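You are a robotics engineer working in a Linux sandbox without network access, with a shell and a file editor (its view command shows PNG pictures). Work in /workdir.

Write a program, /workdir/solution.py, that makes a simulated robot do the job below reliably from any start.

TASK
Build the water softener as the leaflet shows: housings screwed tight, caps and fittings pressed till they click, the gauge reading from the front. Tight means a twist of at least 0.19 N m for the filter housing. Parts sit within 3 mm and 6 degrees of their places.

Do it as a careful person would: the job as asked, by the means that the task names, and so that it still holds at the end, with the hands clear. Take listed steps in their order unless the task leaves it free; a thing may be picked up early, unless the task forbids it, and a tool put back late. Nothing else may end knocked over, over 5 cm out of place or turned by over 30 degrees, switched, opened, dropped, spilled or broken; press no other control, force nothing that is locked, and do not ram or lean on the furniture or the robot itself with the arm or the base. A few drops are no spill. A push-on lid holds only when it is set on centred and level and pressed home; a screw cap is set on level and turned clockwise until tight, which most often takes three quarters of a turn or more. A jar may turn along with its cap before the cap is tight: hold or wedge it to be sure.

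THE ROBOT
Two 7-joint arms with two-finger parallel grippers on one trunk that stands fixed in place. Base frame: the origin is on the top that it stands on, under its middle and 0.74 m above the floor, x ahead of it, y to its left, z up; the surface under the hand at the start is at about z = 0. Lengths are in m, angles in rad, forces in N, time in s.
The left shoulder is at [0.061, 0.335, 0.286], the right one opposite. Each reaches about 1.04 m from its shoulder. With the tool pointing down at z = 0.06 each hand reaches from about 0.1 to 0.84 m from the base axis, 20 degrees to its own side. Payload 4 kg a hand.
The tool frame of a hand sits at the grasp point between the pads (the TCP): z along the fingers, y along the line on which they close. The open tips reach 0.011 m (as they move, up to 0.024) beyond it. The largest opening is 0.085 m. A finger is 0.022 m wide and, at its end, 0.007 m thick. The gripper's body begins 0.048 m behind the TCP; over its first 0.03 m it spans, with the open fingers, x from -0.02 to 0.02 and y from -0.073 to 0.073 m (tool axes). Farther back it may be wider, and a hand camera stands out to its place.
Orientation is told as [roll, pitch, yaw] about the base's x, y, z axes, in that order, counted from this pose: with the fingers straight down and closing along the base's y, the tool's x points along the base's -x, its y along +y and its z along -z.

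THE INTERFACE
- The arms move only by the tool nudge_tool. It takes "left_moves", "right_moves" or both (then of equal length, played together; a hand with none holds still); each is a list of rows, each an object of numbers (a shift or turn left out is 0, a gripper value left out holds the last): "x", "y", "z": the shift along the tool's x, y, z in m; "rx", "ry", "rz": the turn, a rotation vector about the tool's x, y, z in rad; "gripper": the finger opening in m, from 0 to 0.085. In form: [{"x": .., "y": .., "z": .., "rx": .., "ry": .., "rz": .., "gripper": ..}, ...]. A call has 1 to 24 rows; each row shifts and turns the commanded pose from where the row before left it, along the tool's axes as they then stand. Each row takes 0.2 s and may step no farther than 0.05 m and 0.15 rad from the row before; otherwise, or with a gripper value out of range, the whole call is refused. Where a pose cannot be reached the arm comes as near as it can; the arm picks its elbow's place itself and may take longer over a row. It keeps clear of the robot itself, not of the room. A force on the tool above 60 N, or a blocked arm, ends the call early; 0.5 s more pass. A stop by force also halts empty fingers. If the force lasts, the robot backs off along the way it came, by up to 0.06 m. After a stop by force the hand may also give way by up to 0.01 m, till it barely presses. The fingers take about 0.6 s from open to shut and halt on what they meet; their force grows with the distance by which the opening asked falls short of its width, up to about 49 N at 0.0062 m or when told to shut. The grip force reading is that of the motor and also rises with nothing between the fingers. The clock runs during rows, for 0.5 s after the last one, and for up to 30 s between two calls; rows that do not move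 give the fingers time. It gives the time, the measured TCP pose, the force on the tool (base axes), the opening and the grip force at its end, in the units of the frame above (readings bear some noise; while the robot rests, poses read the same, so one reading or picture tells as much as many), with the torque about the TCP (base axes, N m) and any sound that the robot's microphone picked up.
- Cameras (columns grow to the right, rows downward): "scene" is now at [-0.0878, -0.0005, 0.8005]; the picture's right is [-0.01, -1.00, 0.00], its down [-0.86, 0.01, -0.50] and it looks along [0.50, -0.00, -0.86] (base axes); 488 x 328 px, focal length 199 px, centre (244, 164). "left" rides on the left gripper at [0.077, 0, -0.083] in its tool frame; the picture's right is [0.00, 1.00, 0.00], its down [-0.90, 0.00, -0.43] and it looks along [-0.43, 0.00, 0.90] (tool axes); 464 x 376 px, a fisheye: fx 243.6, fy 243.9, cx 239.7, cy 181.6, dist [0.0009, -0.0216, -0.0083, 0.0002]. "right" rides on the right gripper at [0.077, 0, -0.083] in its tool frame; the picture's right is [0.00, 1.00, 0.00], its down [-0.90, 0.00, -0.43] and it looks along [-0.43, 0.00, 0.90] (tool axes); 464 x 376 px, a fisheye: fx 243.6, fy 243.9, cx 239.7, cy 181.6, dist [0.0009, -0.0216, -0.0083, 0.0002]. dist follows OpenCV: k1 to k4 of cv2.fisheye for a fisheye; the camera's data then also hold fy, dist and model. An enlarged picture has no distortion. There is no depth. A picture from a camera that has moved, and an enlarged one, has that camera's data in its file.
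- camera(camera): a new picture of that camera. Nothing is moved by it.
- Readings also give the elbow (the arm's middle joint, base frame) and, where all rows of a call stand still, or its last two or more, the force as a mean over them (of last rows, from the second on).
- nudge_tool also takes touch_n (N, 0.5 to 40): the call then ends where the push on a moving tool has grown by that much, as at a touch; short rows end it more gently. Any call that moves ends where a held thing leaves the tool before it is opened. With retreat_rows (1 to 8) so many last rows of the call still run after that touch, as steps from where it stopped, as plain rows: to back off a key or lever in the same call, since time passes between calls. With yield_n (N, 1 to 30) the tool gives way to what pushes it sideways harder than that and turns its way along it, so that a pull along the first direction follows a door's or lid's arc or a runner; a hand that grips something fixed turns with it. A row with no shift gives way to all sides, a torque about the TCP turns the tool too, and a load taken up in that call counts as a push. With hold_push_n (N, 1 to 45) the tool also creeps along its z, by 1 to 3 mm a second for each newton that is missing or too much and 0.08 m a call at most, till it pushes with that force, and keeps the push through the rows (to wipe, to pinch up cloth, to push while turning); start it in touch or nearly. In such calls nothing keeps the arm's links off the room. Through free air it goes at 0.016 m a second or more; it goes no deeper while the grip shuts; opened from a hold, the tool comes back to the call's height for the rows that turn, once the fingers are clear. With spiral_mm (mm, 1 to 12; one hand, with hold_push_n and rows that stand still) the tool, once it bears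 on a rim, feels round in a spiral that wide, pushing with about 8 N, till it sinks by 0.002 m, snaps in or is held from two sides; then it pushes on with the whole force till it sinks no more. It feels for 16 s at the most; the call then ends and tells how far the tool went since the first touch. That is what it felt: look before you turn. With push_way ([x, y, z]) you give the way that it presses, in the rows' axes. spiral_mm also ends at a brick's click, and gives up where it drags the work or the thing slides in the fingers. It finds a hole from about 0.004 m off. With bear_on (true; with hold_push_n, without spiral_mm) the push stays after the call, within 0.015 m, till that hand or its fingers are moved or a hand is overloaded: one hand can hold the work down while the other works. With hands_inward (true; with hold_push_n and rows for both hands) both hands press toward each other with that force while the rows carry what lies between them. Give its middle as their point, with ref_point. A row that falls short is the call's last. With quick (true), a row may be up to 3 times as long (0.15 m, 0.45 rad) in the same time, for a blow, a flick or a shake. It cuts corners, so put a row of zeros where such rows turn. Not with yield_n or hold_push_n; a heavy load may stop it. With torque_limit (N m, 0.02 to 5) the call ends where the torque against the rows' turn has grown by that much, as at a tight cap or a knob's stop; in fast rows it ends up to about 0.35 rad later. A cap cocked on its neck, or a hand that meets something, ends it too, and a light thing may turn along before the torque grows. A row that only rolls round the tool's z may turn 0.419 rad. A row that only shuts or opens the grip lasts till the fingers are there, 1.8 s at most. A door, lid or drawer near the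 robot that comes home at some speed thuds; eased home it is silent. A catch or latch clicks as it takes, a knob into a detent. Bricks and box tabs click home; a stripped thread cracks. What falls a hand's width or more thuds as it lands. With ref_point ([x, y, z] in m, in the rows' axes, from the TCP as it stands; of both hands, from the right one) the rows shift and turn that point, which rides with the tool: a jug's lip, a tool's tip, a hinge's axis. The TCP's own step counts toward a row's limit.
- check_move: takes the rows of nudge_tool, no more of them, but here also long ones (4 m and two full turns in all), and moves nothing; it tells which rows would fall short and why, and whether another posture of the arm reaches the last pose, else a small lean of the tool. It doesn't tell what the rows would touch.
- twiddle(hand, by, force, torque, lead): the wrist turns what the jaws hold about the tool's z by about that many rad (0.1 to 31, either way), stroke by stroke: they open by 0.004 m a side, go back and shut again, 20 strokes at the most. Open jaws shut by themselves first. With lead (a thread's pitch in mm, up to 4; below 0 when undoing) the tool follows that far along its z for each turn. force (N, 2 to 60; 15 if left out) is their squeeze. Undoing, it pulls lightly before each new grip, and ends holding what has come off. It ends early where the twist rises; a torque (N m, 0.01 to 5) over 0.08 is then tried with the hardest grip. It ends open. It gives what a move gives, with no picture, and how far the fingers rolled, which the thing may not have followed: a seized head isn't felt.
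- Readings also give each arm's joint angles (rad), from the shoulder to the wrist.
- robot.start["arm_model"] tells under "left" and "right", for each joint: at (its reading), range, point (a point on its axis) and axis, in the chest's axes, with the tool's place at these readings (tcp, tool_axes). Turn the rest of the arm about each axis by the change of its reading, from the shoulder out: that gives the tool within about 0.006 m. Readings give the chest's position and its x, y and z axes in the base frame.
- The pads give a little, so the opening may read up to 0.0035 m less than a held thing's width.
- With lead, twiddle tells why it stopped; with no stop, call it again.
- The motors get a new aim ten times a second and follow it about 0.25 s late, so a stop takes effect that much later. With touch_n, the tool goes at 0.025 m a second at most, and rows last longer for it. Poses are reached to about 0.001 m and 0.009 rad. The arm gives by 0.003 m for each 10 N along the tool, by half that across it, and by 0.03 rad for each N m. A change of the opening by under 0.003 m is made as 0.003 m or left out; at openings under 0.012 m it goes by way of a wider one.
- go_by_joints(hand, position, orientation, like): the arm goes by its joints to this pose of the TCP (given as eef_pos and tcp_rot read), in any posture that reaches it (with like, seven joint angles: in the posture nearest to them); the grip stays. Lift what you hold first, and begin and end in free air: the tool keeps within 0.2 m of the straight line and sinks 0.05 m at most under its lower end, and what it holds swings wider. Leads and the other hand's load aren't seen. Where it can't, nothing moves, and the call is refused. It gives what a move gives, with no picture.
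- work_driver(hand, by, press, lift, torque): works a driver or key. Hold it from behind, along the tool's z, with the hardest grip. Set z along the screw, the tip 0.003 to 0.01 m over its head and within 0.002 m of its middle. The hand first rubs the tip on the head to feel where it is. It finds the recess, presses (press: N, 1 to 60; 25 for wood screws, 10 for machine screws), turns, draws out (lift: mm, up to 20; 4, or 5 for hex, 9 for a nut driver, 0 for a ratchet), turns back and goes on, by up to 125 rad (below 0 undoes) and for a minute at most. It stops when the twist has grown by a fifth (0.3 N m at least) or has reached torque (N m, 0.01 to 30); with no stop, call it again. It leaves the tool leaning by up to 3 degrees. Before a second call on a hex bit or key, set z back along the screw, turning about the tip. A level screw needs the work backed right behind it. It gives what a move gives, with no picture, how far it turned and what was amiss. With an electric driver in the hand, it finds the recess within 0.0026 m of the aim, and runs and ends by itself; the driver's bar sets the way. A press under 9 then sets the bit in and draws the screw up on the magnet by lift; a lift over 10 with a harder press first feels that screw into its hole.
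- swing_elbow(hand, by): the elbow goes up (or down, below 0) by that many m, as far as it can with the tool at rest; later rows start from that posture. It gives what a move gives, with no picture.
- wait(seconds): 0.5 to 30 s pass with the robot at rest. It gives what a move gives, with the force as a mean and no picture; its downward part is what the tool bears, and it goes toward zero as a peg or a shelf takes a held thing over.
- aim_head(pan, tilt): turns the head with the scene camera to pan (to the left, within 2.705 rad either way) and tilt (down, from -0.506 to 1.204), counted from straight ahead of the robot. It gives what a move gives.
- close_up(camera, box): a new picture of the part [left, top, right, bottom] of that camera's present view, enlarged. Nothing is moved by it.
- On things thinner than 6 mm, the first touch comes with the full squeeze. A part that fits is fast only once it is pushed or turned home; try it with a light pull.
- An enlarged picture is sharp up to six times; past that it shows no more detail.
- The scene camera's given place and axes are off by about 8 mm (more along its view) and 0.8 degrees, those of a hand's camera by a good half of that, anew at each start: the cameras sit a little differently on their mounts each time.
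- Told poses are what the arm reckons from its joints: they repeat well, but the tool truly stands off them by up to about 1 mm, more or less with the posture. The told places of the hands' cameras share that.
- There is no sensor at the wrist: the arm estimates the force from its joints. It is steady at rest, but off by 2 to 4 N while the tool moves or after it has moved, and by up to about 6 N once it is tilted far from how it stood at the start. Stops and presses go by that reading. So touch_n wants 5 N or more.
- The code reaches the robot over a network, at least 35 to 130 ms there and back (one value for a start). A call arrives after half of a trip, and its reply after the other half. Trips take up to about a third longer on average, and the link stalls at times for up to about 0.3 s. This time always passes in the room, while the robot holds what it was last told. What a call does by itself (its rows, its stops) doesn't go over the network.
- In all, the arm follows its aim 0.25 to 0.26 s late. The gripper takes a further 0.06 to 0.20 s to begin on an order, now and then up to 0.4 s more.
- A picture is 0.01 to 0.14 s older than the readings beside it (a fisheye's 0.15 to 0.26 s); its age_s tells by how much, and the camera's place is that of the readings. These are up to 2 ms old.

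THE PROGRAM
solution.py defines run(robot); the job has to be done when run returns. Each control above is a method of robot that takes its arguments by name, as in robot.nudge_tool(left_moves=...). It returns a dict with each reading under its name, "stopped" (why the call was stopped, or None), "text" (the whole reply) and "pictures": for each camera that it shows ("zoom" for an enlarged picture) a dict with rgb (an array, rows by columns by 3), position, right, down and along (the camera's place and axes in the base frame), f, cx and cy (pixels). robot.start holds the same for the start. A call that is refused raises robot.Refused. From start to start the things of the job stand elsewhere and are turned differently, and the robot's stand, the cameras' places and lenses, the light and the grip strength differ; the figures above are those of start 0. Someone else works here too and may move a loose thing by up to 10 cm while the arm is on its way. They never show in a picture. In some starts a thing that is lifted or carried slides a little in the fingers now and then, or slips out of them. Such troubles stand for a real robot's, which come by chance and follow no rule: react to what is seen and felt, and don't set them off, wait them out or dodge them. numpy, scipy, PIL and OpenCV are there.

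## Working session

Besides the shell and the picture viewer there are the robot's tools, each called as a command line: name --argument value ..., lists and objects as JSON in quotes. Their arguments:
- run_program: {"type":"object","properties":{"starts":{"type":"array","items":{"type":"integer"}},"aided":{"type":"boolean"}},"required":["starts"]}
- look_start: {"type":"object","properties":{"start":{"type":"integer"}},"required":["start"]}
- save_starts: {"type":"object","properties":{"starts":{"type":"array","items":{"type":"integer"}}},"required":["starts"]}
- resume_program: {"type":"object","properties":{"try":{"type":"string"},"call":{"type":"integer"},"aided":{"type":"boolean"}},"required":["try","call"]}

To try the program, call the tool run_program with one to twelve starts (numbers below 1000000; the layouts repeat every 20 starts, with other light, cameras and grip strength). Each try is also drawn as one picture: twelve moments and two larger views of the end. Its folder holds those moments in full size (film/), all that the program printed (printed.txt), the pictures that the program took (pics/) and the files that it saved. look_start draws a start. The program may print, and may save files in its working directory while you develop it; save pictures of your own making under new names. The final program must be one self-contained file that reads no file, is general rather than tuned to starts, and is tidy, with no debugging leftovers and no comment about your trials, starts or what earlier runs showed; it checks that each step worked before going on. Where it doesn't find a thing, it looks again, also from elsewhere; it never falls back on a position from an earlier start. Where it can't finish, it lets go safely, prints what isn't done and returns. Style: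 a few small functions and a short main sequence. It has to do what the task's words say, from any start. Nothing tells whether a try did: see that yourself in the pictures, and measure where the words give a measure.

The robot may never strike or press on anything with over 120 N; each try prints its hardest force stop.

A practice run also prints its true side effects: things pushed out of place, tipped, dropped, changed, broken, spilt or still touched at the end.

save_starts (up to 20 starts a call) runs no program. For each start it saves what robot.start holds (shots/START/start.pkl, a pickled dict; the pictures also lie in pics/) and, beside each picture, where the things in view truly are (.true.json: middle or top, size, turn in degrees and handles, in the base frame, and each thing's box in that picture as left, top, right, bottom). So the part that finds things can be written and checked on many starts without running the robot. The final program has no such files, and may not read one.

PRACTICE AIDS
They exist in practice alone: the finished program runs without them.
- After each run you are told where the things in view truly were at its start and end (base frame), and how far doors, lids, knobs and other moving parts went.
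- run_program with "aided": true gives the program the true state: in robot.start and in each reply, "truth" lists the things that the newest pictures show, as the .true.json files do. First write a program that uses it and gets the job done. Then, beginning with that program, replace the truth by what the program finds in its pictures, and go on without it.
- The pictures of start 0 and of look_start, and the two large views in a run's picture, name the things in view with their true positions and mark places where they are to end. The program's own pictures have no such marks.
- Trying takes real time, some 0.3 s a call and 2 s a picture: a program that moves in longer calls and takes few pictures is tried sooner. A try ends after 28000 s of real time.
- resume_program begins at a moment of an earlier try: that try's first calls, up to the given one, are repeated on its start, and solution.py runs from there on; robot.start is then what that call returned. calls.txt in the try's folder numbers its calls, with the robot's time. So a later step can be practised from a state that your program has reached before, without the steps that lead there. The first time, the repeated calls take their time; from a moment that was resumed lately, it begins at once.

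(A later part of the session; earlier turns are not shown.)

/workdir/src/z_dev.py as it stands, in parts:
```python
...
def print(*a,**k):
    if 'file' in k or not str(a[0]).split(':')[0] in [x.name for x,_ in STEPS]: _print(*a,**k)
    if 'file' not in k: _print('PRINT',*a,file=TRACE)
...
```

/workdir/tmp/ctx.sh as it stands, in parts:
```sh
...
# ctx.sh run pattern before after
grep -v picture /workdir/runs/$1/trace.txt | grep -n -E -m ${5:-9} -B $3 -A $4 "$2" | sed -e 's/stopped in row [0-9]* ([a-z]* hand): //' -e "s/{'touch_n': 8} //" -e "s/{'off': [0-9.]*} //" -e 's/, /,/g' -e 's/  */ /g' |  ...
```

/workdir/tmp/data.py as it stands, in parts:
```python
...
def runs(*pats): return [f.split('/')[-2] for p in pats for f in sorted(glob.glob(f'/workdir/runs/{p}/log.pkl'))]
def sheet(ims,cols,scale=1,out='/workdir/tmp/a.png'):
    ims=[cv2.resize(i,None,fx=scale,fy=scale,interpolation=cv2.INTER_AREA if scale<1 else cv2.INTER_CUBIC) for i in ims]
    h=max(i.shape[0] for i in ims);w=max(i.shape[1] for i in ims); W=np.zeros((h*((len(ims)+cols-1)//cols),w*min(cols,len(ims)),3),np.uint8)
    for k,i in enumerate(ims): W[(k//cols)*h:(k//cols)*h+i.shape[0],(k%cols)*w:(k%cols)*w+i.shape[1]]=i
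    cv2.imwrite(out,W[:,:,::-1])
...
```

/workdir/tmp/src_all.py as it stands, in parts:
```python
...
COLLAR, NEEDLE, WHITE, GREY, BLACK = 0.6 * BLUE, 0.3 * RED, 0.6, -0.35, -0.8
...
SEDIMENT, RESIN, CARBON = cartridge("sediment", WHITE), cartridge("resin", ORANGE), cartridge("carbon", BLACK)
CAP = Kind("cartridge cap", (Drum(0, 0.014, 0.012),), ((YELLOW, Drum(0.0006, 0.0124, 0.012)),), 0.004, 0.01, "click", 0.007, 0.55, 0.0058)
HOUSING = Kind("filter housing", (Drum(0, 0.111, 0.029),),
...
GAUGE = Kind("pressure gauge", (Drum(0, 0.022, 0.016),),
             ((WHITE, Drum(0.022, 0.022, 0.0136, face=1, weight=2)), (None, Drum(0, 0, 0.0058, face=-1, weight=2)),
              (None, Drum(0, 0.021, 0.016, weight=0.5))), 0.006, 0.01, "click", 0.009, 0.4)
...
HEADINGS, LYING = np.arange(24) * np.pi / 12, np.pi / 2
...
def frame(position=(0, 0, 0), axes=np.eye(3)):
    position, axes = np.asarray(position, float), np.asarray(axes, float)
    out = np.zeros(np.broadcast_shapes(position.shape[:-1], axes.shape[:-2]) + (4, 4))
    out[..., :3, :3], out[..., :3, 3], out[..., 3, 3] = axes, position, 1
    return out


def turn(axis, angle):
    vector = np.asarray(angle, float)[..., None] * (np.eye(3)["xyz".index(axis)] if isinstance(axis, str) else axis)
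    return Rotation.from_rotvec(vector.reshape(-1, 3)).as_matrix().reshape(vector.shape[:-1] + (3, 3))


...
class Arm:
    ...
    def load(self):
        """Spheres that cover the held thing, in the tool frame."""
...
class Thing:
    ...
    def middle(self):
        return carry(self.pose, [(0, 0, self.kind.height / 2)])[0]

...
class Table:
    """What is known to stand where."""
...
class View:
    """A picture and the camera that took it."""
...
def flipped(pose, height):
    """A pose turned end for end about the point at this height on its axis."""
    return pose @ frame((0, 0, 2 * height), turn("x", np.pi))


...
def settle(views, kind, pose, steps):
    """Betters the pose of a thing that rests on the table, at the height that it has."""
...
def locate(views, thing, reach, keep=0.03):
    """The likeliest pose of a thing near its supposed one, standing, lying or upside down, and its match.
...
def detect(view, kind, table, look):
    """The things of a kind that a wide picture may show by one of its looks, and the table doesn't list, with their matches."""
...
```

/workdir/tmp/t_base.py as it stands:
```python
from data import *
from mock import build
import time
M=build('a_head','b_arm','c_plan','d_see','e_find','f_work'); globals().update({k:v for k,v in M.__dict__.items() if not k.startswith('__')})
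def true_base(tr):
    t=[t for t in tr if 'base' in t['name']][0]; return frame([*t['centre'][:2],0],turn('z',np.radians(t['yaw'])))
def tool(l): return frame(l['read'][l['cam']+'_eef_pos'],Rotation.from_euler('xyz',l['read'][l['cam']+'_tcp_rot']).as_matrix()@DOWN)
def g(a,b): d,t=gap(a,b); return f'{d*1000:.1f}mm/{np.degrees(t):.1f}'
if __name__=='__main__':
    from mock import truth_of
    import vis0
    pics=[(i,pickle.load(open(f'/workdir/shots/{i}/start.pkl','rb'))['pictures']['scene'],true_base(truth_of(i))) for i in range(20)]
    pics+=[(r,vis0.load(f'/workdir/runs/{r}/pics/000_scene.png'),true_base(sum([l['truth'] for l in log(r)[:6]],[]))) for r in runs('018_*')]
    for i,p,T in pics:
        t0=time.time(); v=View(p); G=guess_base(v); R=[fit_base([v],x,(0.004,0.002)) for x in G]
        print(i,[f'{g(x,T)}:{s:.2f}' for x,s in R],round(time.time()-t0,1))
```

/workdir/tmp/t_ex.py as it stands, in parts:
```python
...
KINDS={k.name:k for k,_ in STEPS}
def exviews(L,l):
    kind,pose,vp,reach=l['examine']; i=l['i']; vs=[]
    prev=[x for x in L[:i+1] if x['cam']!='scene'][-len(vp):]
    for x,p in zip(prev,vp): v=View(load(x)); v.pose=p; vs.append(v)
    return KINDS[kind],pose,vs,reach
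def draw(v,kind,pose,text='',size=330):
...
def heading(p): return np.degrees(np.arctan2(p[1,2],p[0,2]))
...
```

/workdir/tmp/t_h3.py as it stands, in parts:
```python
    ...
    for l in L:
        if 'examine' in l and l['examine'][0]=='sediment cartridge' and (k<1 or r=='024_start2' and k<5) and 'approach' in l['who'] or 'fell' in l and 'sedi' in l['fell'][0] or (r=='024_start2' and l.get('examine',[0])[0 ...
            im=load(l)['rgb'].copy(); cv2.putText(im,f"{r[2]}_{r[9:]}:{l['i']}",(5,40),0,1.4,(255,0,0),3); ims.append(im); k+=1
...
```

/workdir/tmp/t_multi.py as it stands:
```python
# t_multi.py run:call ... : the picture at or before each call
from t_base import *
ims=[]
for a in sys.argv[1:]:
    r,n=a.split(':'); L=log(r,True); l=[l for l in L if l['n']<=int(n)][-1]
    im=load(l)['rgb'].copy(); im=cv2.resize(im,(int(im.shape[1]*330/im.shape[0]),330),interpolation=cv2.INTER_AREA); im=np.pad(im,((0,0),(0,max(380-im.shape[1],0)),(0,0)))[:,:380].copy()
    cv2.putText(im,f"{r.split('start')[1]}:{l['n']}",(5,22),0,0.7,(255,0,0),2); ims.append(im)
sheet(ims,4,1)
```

View /workdir/tmp/a.png

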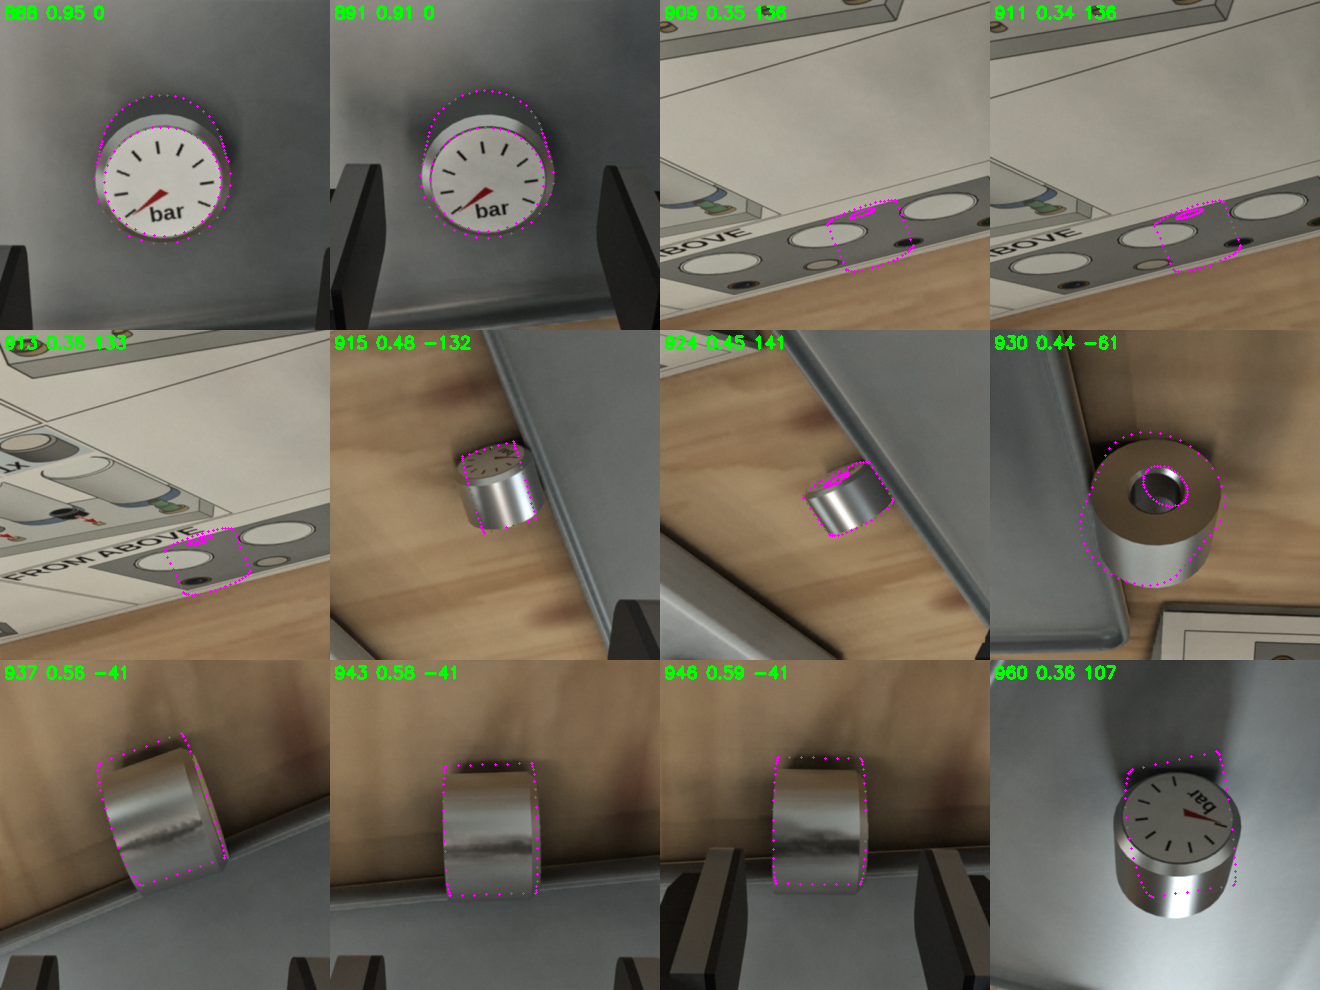

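```bash
cd /workdir/tmp && cat > t_g5.py <<'E'
from t_ex import *
import os
if not os.path.exists('gl.pkl'):
    S=[]
    for r in runs('02[4-9]_*','03[0-4]_*'):
        try: L=log(r,True)
        except Exception: continue
        for l in L:
            if 'examine' in l and 'gauge' in l['examine'][0] and len(l['examine'])==4:
                tr=[t for t in l['truth'] if t['name']==GAUGE.name and np.linalg.norm(t['centre']-Thing(GAUGE,l['examine'][1]).middle)<0.03]
                unaided=not any(x['truth'] for x in L[:10])
                if unaided: continue
                try: k,p,vs,reach=exviews(L,l)
                except Exception: continue
                S.append((r,l['n'],p,[(v.picture,v.pose) for v in vs],reach,tr[0] if tr else None))
    pickle.dump(S,open('gl.pkl','wb'))
S=pickle.load(open('gl.pkl','rb')); print(Counter(s[5] and s[5]['tilt'] for s in S))
def views(s):
    out=[]
    for pic,p in s[3]: v=View(pic); v.pose=p; out.append(v)
    return out
D=Drum; V={'old':GAUGE.looks,
'a':((WHITE,D(.022,.022,.0136,face=1)),(None,D(.022,.022,.0136,face=1,weight=1.5)),(None,D(0,0,.0058,face=-1,weight=2)),(None,D(0,.021,.016,weight=.5))),
'b':((WHITE,D(.022,.022,.0136,face=1,weight=.5)),(None,D(.022,.022,.0136,face=1,weight=1.5)),(None,D(0,0,.0058,face=-1,weight=1.5)),(None,D(0,0,.016,face=-1)),(None,D(0,.0205,.016,weight=1))),
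}
if __name__=='__main__':
  for name in sys.argv[1:]:
    object.__setattr__(GAUGE,'looks',V[name]); out=[]; neg=[]
    for s in S:
        t=s[5]
        if t is None and len(neg)<40 or t and t['tilt']>20:
            p,sc=locate(views(s),Thing(GAUGE,s[2]),s[4],0.03); th=Thing(GAUGE,p)
            if t is None: neg.append(sc); continue
            e=(heading(p)-t['yaw']+180)%180-90 if t['tilt']<135 else 0
            out.append((sc,abs(e)<12 and abs(np.degrees(th.pitch)-t['tilt'])<20,np.linalg.norm(th.middle[:2]-t['centre'][:2])*1000))
    out=np.array(out); ok=out[:,1]>0
    print(name,len(out),'ok',ok.sum(),'score ok',np.percentile(out[ok,0],(5,25,50)),'err',np.percentile(out[ok,2],(50,90)),'bad',out[~ok,0],'neg',np.sort(neg)[-6:],len(neg))
E
time OMP_NUM_THREADS=1 python t_g5.py old a b
```

```text
Counter({0: 278, None: 125, 90: 18, 180: 4, 25: 3, 19: 2})
old 25 ok 14 score ok [0.48 0.52 0.58] err [2.21 4.01] bad [0.48 0.44 0.36 0.39 0.4  0.38 0.38 0.4  0.75 0.71 0.58] neg [0.43 0.44 0.46 0.47 0.47 0.51] 40
a 25 ok 18 score ok [0.49 0.55 0.59] err [1.96 3.83] bad [0.48 0.44 0.4  0.37 0.75 0.71 0.58] neg [0.44 0.44 0.45 0.46 0.47 0.51] 40
b 25 ok 20 score ok [0.46 0.59 0.61] err [1.14 3.41] bad [0.48 0.75 0.71 0.58 0.36] neg [0.48 0.49 0.49 0.5  0.53 0.53] 40
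real	3m24.977s
user	3m23.016s
sys	0m1.008s
```

```bash
cd /workdir/tmp && cat > t_g6.py <<'E'
from t_g5 import *
import re
V['b']=((WHITE,D(.022,.022,.0136,face=1,weight=1.5)),(None,D(.022,.022,.0136,face=1,weight=2.5)),(None,D(0,0,.0058,face=-1,weight=3)),(None,D(0,0,.016,face=-1,weight=2)),(None,D(0,.0205,.016,weight=1.5)))
V['c']=((WHITE,D(.022,.022,.0136,face=1,weight=2)),(None,D(.022,.022,.0136,face=1,weight=2)),(None,D(0,0,.0058,face=-1,weight=2)),(None,D(0,0,.016,face=-1)),(None,D(0,.0205,.016)))
R=runs('032_*','034_*')
for name in sys.argv[1:]:
    object.__setattr__(GAUGE,'looks',V[name]); out=[]
    for s in S:
        t=s[5]
        if t and t['tilt']>45:
            p,sc=locate(views(s),Thing(GAUGE,s[2]),s[4],0.03); th=Thing(GAUGE,p)
            e=(heading(p)-t['yaw']+180)%180-90 if t['tilt']<135 else 0
            out.append(abs(e)<12 and abs(np.degrees(th.pitch)-t['tilt'])<20)
    res=[]
    for r in R:
        L=log(r,True); tr=sum([l['truth'] for l in L[:12]],[]); tb=Table(); tb.base=true_base(tr); G=[t for t in tr if t['name']==GAUGE.name]
        if not G: continue
        H=[(c,np.linalg.norm(h.middle[:2]-G[0]['centre'][:2])<0.025) for l in L[:6] if any(t['name']==GAUGE.name for t in l['truth']) for h,c in detect(View(load(l)),GAUGE,tb,GAUGE.looks[0])]
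        H.sort(reverse=True); k=[i for i,h in enumerate(H) if h[1]]
        res.append(f'{k[0]}:{H[k[0]][0]:.2f}' if k else '-')
    print(name,sum(out),len(out),*res)
E
time OMP_NUM_THREADS=1 python t_g6.py old c & OMP_NUM_THREADS=1 python t_g6.py b; wait
```

```text
Still running in the background as job /tmp/bash_jobs.1000/51d3535f884e (pid 13627).
```

```bash
cd /workdir/tmp && grep -v picture ../runs/034_start112/trace.txt | sed -n '/^DROP sealing ring/,$p' | grep -E "examine|plan|PRINT|STOP|heard|hold" | head -40 | sed -e 's/stopped in row [0-9]* ([a-z]* hand): //' -e "s/{'touch_n': 8} //" -e 's/, /,/g' -e 's/  */ /g' | cut -c1-170
```

```text
PRINT sealing ring: let fall
 examine sealing ring 1 0.82 [0.1768 0.2856 0.0085] tilt 0 | err 0.8 0.6 -0.5 true tilt 0
== plan sealing ring left aside cost 14.1 width 0.032 lean 0.6 0.6 [0.1658 0.3148 0.004 ] cpu 165
 examine sealing ring 1 0.86 [0.1749 0.2856 0.0085] tilt 0 | err -1.1 0.6 -0.5 true tilt 0
 examine sealing ring 2 0.77 [0.1749 0.2856 0.0085] tilt 0 | err -1.1 0.6 -0.5 true tilt 0
PRINT sealing ring: it slipped out of the fingers
 examine sealing ring 1 0.83 [0.1705 0.2911 0.0085] tilt 0 | err 1.5 1.1 -0.5 true tilt 0
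== plan sealing ring left aside cost 14.0 width 0.032 lean 0.6 0.6 [0.1658 0.3148 0.004 ] cpu 166
 examine sealing ring 1 0.84 [0.1689 0.291 0.0085] tilt 0 | err -0.1 1.0 -0.5 true tilt 0
 examine sealing ring 2 0.76 [0.169 0.291 0.0085] tilt 0 | err 0.0 1.0 -0.5 true tilt 0
PRINT sealing ring: it slipped out of the fingers
 examine sealing ring 1 0.75 [0.1595 0.2976 0.0085] tilt 0 | err 0.5 0.6 -0.5 true tilt 0
== plan sealing ring left final cost 5.9 width 0.032 lean 0.6 0.6 [0.2206 0.1477 0.046 ] cpu 166
 examine sealing ring 1 0.83 [0.1584 0.2976 0.0085] tilt 0 | err -0.6 0.6 -0.5 true tilt 0
 examine sealing ring 2 0.75 [0.1584 0.2978 0.0085] tilt 0 | err -0.6 0.8 -0.5 true tilt 0
PRINT sealing ring: the fingers did not close on it
== plan sealing ring left final cost 10.2 width 0.032 lean 0.75 0.75 [0.2206 0.1477 0.046 ] cpu 167
 examine sealing ring 1 0.82 [0.1394 0.3104 0.0085] tilt 0 | err 0.4 -0.6 -0.5 true tilt 0
PRINT sealing ring: it needs another grasp
== plan sealing ring left aside cost 37.6 width 0.032 lean 0.6 0.6 [0.1658 0.3148 0.004 ] cpu 167
 examine sealing ring 1 0.87 [0.1385 0.311 0.0085] tilt 0 | err -0.5 0.0 -0.5 true tilt 0
 examine sealing ring 2 0.76 [0.1384 0.311 0.0085] tilt 0 | err -0.6 0.0 -0.5 true tilt 0
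PRINT sealing ring: the fingers did not close on it
== plan sealing ring left aside cost 40.2 width 0.032 lean 0.6 0.6 [0.1658 0.3148 0.004 ] cpu 168
 examine sealing ring 1 0.79 [0.1381 0.3118 0.0085] tilt 0 | err 0.1 -0.2 -0.5 true tilt 0
PRINT sealing ring: the hand did not get round it
== plan sealing ring left aside cost 57.3 width 0.032 lean 0.6 0.6 [0.1658 0.3148 0.004 ] cpu 168
 examine sealing ring 1 0.85 [0.138 0.3123 0.0085] tilt 0 | err -0.0 0.3 -0.5 true tilt 0
 examine sealing ring 2 0.75 [0.1377 0.3123 0.0085] tilt 0 | err -0.3 0.3 -0.5 true tilt 0
PRINT sealing ring: the fingers did not close on it
== plan sealing ring left aside cost 60.3 width 0.032 lean 0.6 0.6 [0.1658 0.3148 0.004 ] cpu 169
 examine sealing ring 1 0.76 [0.1365 0.314 0.0085] tilt 0 | err -0.5 0.0 -0.5 true tilt 0
PRINT sealing ring: it needs another grasp
== plan sealing ring left aside cost 77.4 width 0.032 lean 0.6 0.6 [0.1658 0.3148 0.004 ] cpu 170
 examine sealing ring 1 0.86 [0.1362 0.3144 0.0085] tilt 0 | err -0.8 0.4 -0.5 true tilt 0
 examine sealing ring 2 0.77 [0.1362 0.3145 0.0085] tilt 0 | err -0.8 0.5 -0.5 true tilt 0
PRINT sealing ring: the fingers did not close on it
== plan sealing ring left aside cost 96.6 width 0.032 lean 0.6 0.6 [0.1658 0.3148 0.004 ] cpu 170
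 examine sealing ring 1 0.84 [0.1325 0.3091 0.0085] tilt 0 | err -0.5 0.1 -0.5 true tilt 0
 examine sealing ring 2 0.75 [0.1324 0.3093 0.0085] tilt 0 | err -0.6 0.3 -0.5 true tilt 0
```

```bash
cd /workdir/tmp && grep -v picture ../runs/034_start112/trace.txt | sed -n '/^== plan sealing ring left aside/,$p' | head -22 | sed -e 's/stopped in row [0-9]* ([a-z]* hand): //' -e "s/{'touch_n': 8} //" -e 's/, /,/g' -e 's/  */ /g' | cut -c1-170; grep -E "picture.*approach" ../runs/034_start112/trace.txt | head -12 | awk '{printf "%s ",$1}'; grep -n "picture" ../runs/034_start115/trace.txt | awk -F: '$1>442' | grep approach | head -14 | awk '{printf "%s ",$1}'
```

```text
== plan sealing ring left aside cost 14.1 width 0.032 lean 0.6 0.6 [0.1658 0.3148 0.004 ] cpu 165
205 392.5 L swing<travel<go<approach {'off': 0.01} [0.1825,0.2823,0.1009] [0.005,-0.6,2.614] F [1.0,0.5,-2.1] w 0.0511 0.1 
206 393.5 L grip<approach<pick<bring [0.1826,0.2823,0.1008] [0.005,-0.6,2.614] F [1.0,0.4,-2.1] w 0.0464 0.1 
 examine sealing ring 1 0.86 [0.1749 0.2856 0.0085] tilt 0 | err -1.1 0.6 -0.5 true tilt 0
209 397.5 L slide<approach<pick<bring [0.1809,0.2822,0.0562] [-0.003,-0.602,2.62] F [2.3,1.0,-0.7] w 0.0464 0.2 
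 examine sealing ring 2 0.77 [0.1749 0.2856 0.0085] tilt 0 | err -1.1 0.6 -0.5 true tilt 0
212 400.9 L slide<approach<pick<bring [0.1815,0.2818,0.0314] [0.0,-0.602,2.62] F [-0.4,-1.5,1.3] w 0.0464 0.9 
213 402.0 L grip<pick<bring<_run [0.1828,0.2826,0.0349] [0.003,-0.602,2.62] F [3.8,1.3,11.5] w 0.0312 12.9 
214 403.0 L slide<rise<pick<bring [0.1809,0.2823,0.0602] [0.0,-0.6,2.62] F [-0.2,0.6,-2.4] w 0.0285 0.1 
215 403.8 L slide<travel<set_down<bring [0.1804,0.2827,0.08] [0.0,-0.6,2.62] F [-0.3,0.7,-2.8] w 0.0285 0.1 
216 404.8 L swing<travel<set_down<bring {'off': 0.01} [0.173,0.311,0.0813] [0.003,-0.6,2.62] F [-0.2,-0.1,-2.3] w 0.0285 0.0 
217 405.6 L slide<travel<set_down<bring [0.1724,0.3108,0.0647] [0.002,-0.602,2.621] F [0.5,0.5,-1.4] w 0.0285 0.1 
PRINT sealing ring: it slipped out of the fingers
218 407.0 L grip<recover<_run [0.1728,0.3109,0.0649] [0.002,-0.602,2.62] F [0.0,-0.4,-2.4] w 0.0406 0.0 
219 408.4 L slide<rise<recover<_run [0.1733,0.3103,0.1255] [0.002,-0.601,2.622] F [0.1,0.2,-1.9] w 0.0406 0.1 
220 410.6 L swing<travel<go<outlook {'off': 0.06} [0.307,0.1975,0.2601] [0.0,0.004,2.096] F [-0.3,-0.2,-1.1] w 0.0406 0.2 
 seated False 0.01 [0.2176 0.1507 0.0505] tilt 0 | err 48.6 -139.3 41.5 true tilt 0
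223 413.1 L swing<travel<go<outlook {'off': 0.01} [0.2222,0.2239,0.2605] [0.0,0.004,2.095] F [0.9,-1.0,-0.4] w 0.0406 0.0 
226 416.8 L swing<travel<go<outlook {'off': 0.01} [0.3939,0.3048,0.2605] [0.002,0.002,2.096] F [-0.6,-1.0,-0.7] w 0.0406 0.0 
 examine sealing ring 1 0.83 [0.1705 0.2911 0.0085] tilt 0 | err 1.5 1.1 -0.5 true tilt 0
== plan sealing ring left aside cost 14.0 width 0.032 lean 0.6 0.6 [0.1658 0.3148 0.004 ] cpu 166
229 421.6 L swing<travel<go<approach {'off': 0.02} [0.1765,0.2881,0.1004] [0.001,-0.601,2.614] F [1.1,0.2,-2.0] w 0.0406 0.1 
183 186 208 211 232 235 256 259 269 278 281 291 463:454 466:457 478:467 481:470 490:477 493:480 506:491 509:494 522:505 525:508 536:517 539:520 551:530 554:533 
```

```bash
cd /workdir/tmp && python t_multi.py 034_start112:{186,208,211,281} 034_start115:{454,457,480,520} 034_start106:{260,263} 034_start101:{500,520}
```

```text
(no output)
```

View /workdir/tmp/a.png

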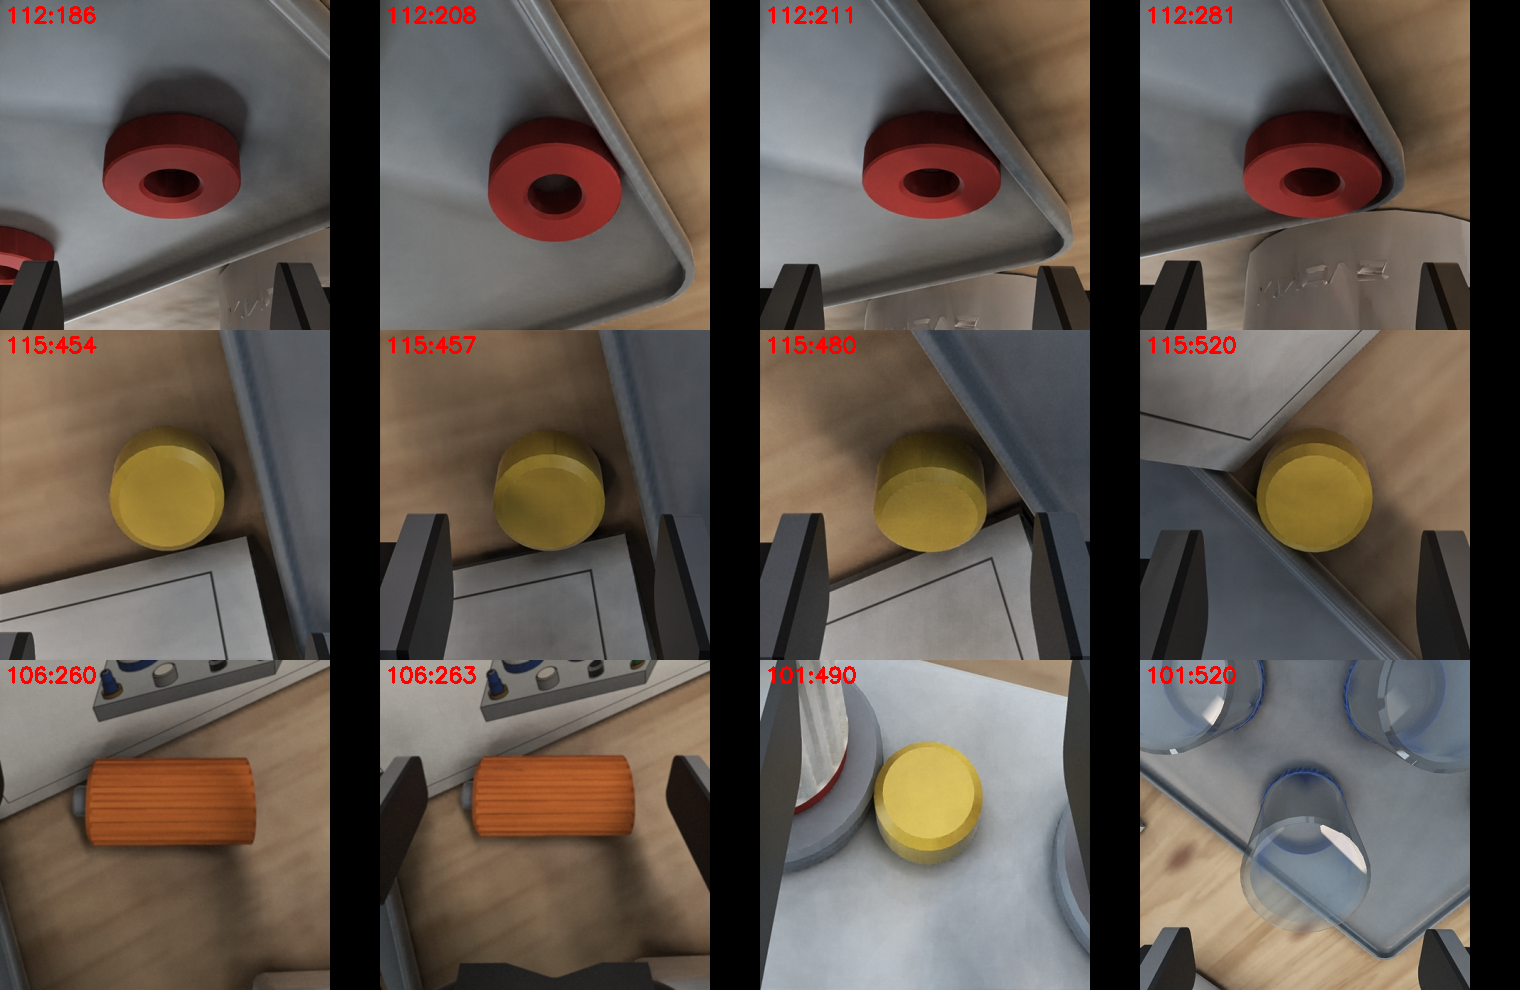

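```bash
cd /workdir/tmp && cat /tmp/bash_jobs.1000/51d3535f884e/stdout; f(){ grep -v picture ../runs/$1/trace.txt | sed -n "/^$2/,\$p" | grep -E "examine|plan|PRINT|STOP|heard|hold" | head -$3 | sed -e 's/stopped in row [0-9]* ([a-z]* hand): //' -e "s/{'touch_n': 8} //" -e 's/, /,/g' -e 's/  */ /g;s/sediment cartridge//;s/cartridge cap//;s/cpu.*//' | cut -c1-150; }; f 034_start100 "DROP sediment" 36; echo; f 034_start101 "DROP cartridge cap" 16
```

```text
PRINT : let fall
 examine  1 0.41 [ 0.4688 -0.2717 0.0515] tilt 90 | err 100.8 -190.7 0.5 true tilt 90
 examine  2 0.25 NONE [ 0.4487 -0.2532 0.0515] tilt 90 | err 80.7 -172.2 0.5 true tilt 90
 examine  1 0.34 NONE [ 0.6831 -0.1601 0.0215] tilt 90 | err 315.1 -79.1 -29.5 true tilt 90
 examine  1 0.62 [ 0.369 -0.0894 0.0515] tilt 90 | err 1.0 -8.4 0.5 true tilt 90
 examine  2 0.60 [ 0.3683 -0.0824 0.0515] tilt 90 | err 0.3 -1.4 0.5 true tilt 90
== plan  right aside cost 9.3 width 0.035 lean 1.05 0.52 [ 0.1764 -0.0143 0.004 ] 
 examine  1 0.45 [ 0.3691 -0.0918 0.0515] tilt 90 | err 1.1 -10.8 0.5 true tilt 90
PRINT : it needs another grasp
== plan  right aside cost 12.7 width 0.073 lean 0.0 0.0 [ 0.1399 -0.0143 0.0215] 
 examine  1 0.61 [ 0.3686 -0.0893 0.0515] tilt 90 | err 0.6 -8.3 0.5 true tilt 90
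 examine  2 0.65 [ 0.3688 -0.0894 0.0515] tilt 90 | err 0.8 -8.4 0.5 true tilt 90
 hold  sunk 0 [ 0.176 -0.0142 0.0512] tilt 90 | err 4.0 -0.2 -6.8 true tilt 108
300 574.5 R slide<lower<set_down<bring [0.1765,-0.0128,0.0398] [-0.005,0.002,-1.569] F [-0.2,-0.3,1.7] w 0.0713 28.3 STOP touch 
== plan  right aside cost 10.0 width 0.035 lean 0.45 1.12 [ 0.1764 -0.0143 0.004 ] 
 examine  1 0.65 [ 0.176 -0.0138 0.0215] tilt 90 | err -1.0 -0.8 0.5 true tilt 90
PRINT : it needs another grasp
== plan  right aside cost 17.9 width 0.035 lean 0.15 1.42 [0.1234 0.0388 0.004 ] 
 examine  1 0.62 [ 0.1845 -0.0133 0.0215] tilt 90 | err 7.5 -0.3 0.5 true tilt 90
PRINT : it needs another grasp
== plan  left aside cost 13.0 width 0.035 lean 0.6 0.97 [ 0.1764 -0.0143 0.004 ] 
 examine  1 0.59 [ 0.1762 -0.0137 0.0215] tilt 90 | err -0.8 -0.7 0.5 true tilt 90
PRINT : it needs another grasp
== plan  left aside cost 18.2 width 0.035 lean 0.15 1.42 [0.0705 0.0915 0.004 ] 
 examine  1 0.58 [ 0.184 -0.013 0.0215] tilt 90 | err 7.0 0.0 0.5 true tilt 90
PRINT : it needs another grasp
== plan  left aside cost 15.3 width 0.035 lean 0.6 0.97 [0.2693 0.0778 0.004 ] 
 examine  1 0.70 [ 0.1842 -0.0125 0.0215] tilt 90 | err 7.2 0.5 0.5 true tilt 90
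 examine  2 0.71 [ 0.1844 -0.0132 0.0215] tilt 90 | err 7.4 -0.2 0.5 true tilt 90
 hold  sunk 0 [0.2691 0.0776 0.0704] tilt 0 | err 0.1 -0.4 8.4 true tilt 180
346 665.4 L slide<lower<set_down<bring [0.2624,0.0657,0.0605] [0.005,-0.974,1.049] F [-0.5,1.8,-1.4] w 0.0335 30.9 STOP touch 
== plan  left final cost 2.7 width 0.035 lean 0.0 0.0 [ 0.4474 -0.2393 0.055 ] 
 examine  1 0.40 [0.2671 0.0833 0.0405] tilt 0 | err -2.9 5.3 -0.5 true tilt 180
 examine  2 0.35 [0.267 0.0836 0.0405] tilt 0 | err -3.0 5.6 -0.5 true tilt 180
 hold  sunk 0 [ 0.4471 -0.2395 0.1522] tilt 0 | err -0.9 5.5 -0.8 true tilt 179
370 703.0 L slide<lower<insert<place [0.4475,-0.2389,0.1488] [-0.007,-0.005,1.751] F [-0.6,1.8,0.9] w 0.0347 39.6 STOP touch 

PRINT : let fall
 examine  1 0.70 [0.368 0.2031 0.041 ] tilt 0 | err 1.0 0.1 0.0 true tilt 0
== plan  right aside cost 38.3 width 0.024 lean 0.9 0.9 [0.3961 0.4155 0.004 ] 
 examine  1 0.82 [0.3684 0.2034 0.041 ] tilt 0 | err 1.4 0.4 0.0 true tilt 0
470 814.8 R slide<approach<pick<bring [0.3465,0.1981,0.1253] [-0.009,0.904,-2.888] F [-1.1,0.4,1.2] w 0.0384 0.0 STOP touch 
PRINT : the hand did not get round it
== plan  right aside cost 59.4 width 0.024 lean 1.05 1.05 [0.3957 0.49 0.004 ] 
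 examine  1 0.79 [0.3684 0.2029 0.041 ] tilt 0 | err 1.4 -0.1 0.0 true tilt 0
 examine  2 0.77 [0.3688 0.203 0.041 ] tilt 0 | err 1.8 -0.0 0.0 true tilt 0
PRINT : the fingers did not close on it
== plan  right aside cost 79.2 width 0.024 lean 1.05 1.05 [0.3957 0.49 0.004 ] 
 examine  1 0.78 [0.374 0.2031 0.041 ] tilt 0 | err 1.0 -0.9 0.0 true tilt 0
PRINT : it needs another grasp
== plan  NONE 
PRINT : no hand gets at it
== plan  NONE 
```

```bash
cd /workdir/tmp && python t_ex.py 034_start100 sediment 270 400 | cut -c1-170; cat /tmp/bash_jobs.1000/51d3535f884e/stdout
```

```text
272 look<confirm<follow_hi 1 0.62 [369.25 -89.19  51.5 ] -87->-85 [{'centre': [0.368, -0.081, 0.051], 'yaw': -176.0, 'tilt': 90}]
277 look<confirm<follow_hi 2 0.59 [368.49 -82.56  51.5 ] -86->95 [{'centre': [0.368, -0.081, 0.051], 'yaw': -176.0, 'tilt': 90}]
281 look<approach<pick<bri 1 0.44 [368.74 -91.32  51.5 ] 94->-86 [{'centre': [0.368, -0.081, 0.051], 'yaw': -176.0, 'tilt': 90}]
287 look<approach<pick<bri 1 0.60 [368.59 -89.32  51.5 ] -85->-86 [{'centre': [0.368, -0.081, 0.051], 'yaw': -176.0, 'tilt': 90}]
290 look<approach<pick<bri 2 0.62 [368.62 -89.32  51.5 ] -86->-86 [{'centre': [0.368, -0.081, 0.051], 'yaw': -176.0, 'tilt': 90}]
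306 look<approach<pick<bri 1 0.64 [175.98 -13.84  21.5 ] 0->-178 [{'centre': [0.177, -0.013, 0.021], 'yaw': -89.0, 'tilt': 90}]
312 look<approach<pick<bri 1 0.61 [184.37 -13.21  21.5 ] -179->1 [{'centre': [0.177, -0.013, 0.021], 'yaw': -89.0, 'tilt': 90}]
321 look<approach<pick<bri 1 0.58 [176.6  -13.93  21.5 ] 1->-179 [{'centre': [0.177, -0.013, 0.021], 'yaw': -89.0, 'tilt': 90}]
327 look<approach<pick<bri 1 0.58 [184.12 -13.07  21.5 ] -179->1 [{'centre': [0.177, -0.013, 0.021], 'yaw': -89.0, 'tilt': 90}]
333 look<approach<pick<bri 1 0.70 [184.  -12.5  21.5] 1->-0 [{'centre': [0.177, -0.013, 0.021], 'yaw': -89.0, 'tilt': 90}]
336 look<approach<pick<bri 2 0.70 [184.25 -12.48  21.5 ] 0->0 [{'centre': [0.177, -0.013, 0.021], 'yaw': -89.0, 'tilt': 90}]
355 look<approach<pick<bri 1 0.40 [267.25  83.25  40.5 ] 0->0 [{'centre': [0.27, 0.078, 0.041], 'yaw': -105.0, 'tilt': 180}]
Counter({0: 278, None: 125, 90: 18, 180: 4, 25: 3, 19: 2})
b 19 22 0:0.75 0:0.79 0:0.75 0:0.76 0:0.80 0:0.73 - 0:0.78 0:0.75 0:0.74 0:0.77 0:0.73 0:0.80 0:0.77 0:0.73 0:0.70 0:0.77 0:0.72 0:0.77 0:0.74 0:0.74
```

View /workdir/tmp/a.png

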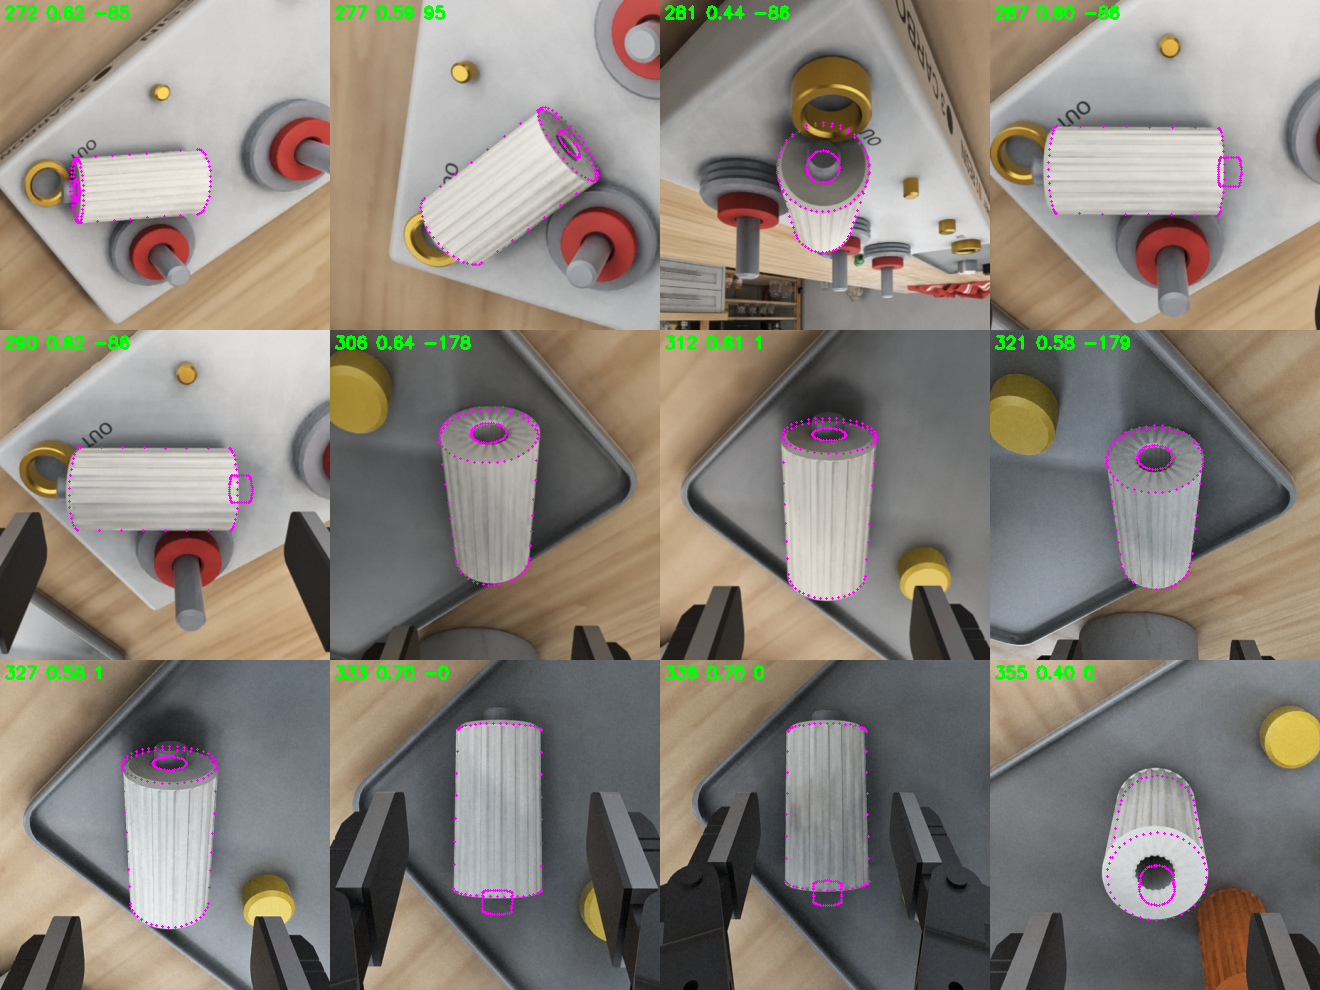

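```bash
cd /workdir/tmp && cat /tmp/bash_jobs.1000/51d3535f884e/stdout; cat > t_k1.py <<'E'
from t_ex import *
import os
if not os.path.exists('kl.pkl'):
    S=[]
    for r in runs('02[4-9]_*','03[0-4]_*'):
        try: L=log(r,True)
        except Exception: continue
        for l in L:
            if 'examine' in l and l['examine'][0].endswith('cartridge') and len(l['examine'])==4:
                K=KINDS[l['examine'][0]]
                tr=[t for t in l['truth'] if t['name']==K.name and t['tilt']>80 and t['tilt']<100 and np.linalg.norm(t['centre']-Thing(K,l['examine'][1]).middle)<0.03]
                if not tr: continue
                try: k,p,vs,reach=exviews(L,l)
                except Exception: continue
                S.append((r,l['n'],K.name,[(v.picture,v.pose) for v in vs],reach,tr[0],p))
    pickle.dump(S,open('kl.pkl','wb'))
S=pickle.load(open('kl.pkl','rb')); print(Counter(s[2] for s in S))
def views(s):
    out=[]
    for pic,p in s[3]: v=View(pic); v.pose=p; out.append(v)
    return out
D=Drum
def variant(k,name):
    a,b,top,spig,foot,hole=k.looks
    if name=='old': return k.looks
    if name=='sym': return (a,b,top,spig,(top[0],foot[1]),hole)
    if name=='none': return (a,b,(None,top[1]),spig,foot,hole)
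    if name=='sym2': return (a,b,top,spig,(top[0],foot[1]),(BLACK,hole[1]))
for name in sys.argv[1:]:
    res={}
    for s in S:
        K=KINDS[s[2]]; K=replace(K,looks=variant(K,name)); t=s[5]; vs=views(s)
        T=frame(t['centre'],turn('z',np.radians(t['yaw']-90))@turn('y',LYING))@frame((0,0,-K.height/2))
        a,b=(settle(vs,K,p,(0.002,0.001,0.0005))[1] for p in (T,flipped(T,K.mark)))
        res.setdefault(K.name,[]).append((a-b,a,len(vs)))
    for k,v in res.items(): v=np.array(v); print(name,k[:6],len(v),'margins',np.sort(v[:,0])[:8],'median',np.median(v[:,0]).round(2),'score',np.percentile(v[:,1],(5,50)))
E
OMP_NUM_THREADS=1 python t_k1.py old sym none sym2
```

```text
Counter({0: 278, None: 125, 90: 18, 180: 4, 25: 3, 19: 2})
b 19 22 0:0.75 0:0.79 0:0.75 0:0.76 0:0.80 0:0.73 - 0:0.78 0:0.75 0:0.74 0:0.77 0:0.73 0:0.80 0:0.77 0:0.73 0:0.70 0:0.77 0:0.72 0:0.77 0:0.74 0:0.74
Counter({'resin cartridge': 31, 'sediment cartridge': 19, 'carbon cartridge': 8})
old sedime 19 margins [-0.1  -0.1  -0.09 -0.08 -0.05 -0.05 -0.03 -0.03] median -0.01 score [0.49 0.62]
old resin  31 margins [-0.18 -0.14 -0.11 -0.06 -0.06 -0.05 -0.03 -0.03] median -0.01 score [0.42 0.57]
old carbon 8 margins [-0.02 -0.01  0.02  0.04  0.05  0.07  0.08  0.09] median 0.05 score [0.58 0.66]
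sym sedime 19 margins [-0.34 -0.32 -0.09 -0.05 -0.03 -0.03 -0.03  0.01] median 0.01 score [0.32 0.6 ]
sym resin  31 margins [-0.18 -0.14 -0.11 -0.06 -0.06 -0.05 -0.03 -0.03] median -0.01 score [0.42 0.57]
sym carbon 8 margins [-0.02 -0.01  0.02  0.04  0.05  0.07  0.08  0.09] median 0.05 score [0.58 0.66]
none sedime 19 margins [-0.09 -0.09 -0.08 -0.05 -0.05 -0.05 -0.03 -0.03] median 0.01 score [0.5  0.64]
none resin  31 margins [-0.18 -0.14 -0.11 -0.06 -0.06 -0.05 -0.03 -0.03] median -0.01 score [0.42 0.57]
none carbon 8 margins [-0.02 -0.01  0.02  0.04  0.05  0.07  0.08  0.09] median 0.05 score [0.58 0.66]
sym2 sedime 19 margins [-0.38 -0.35 -0.16 -0.05 -0.03 -0.03 -0.03 -0.03] median 0.01 score [0.32 0.6 ]
sym2 resin  31 margins [-0.22 -0.18 -0.16 -0.14 -0.1  -0.02 -0.02 -0.02] median -0.0 score [0.39 0.57]
sym2 carbon 8 margins [-0.02 -0.01  0.02  0.04  0.07  0.1   0.15  0.16] median 0.05 score [0.58 0.66]
```

```bash
cd /workdir/tmp && cat > t_k2.py <<'E'
sys_argv=__import__('sys').argv; sys_argv[1:]=[]
from t_k1 import *
R=[]
for i,s in enumerate(S):
    K=KINDS[s[2]]; t=s[5]; vs=views(s)[-1:]
    T=frame(t['centre'],turn('z',np.radians(t['yaw']-90))@turn('y',LYING))@frame((0,0,-K.height/2))
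    (pa,a),(pb,b)=(settle(vs,K,p,(0.002,0.001,0.0005)) for p in (T,flipped(T,K.mark)))
    R.append((a-b,i,draw(vs[0],K,pa,f'{i} {s[0][:3]}/{s[0][9:]} {a:.2f} {b:.2f}',260)))
R.sort(key=lambda r:r[0]); sheet([r[2] for r in R[:36:2]],6)
E
python t_k2.py
```

```text
Counter({'resin cartridge': 31, 'sediment cartridge': 19, 'carbon cartridge': 8})
```

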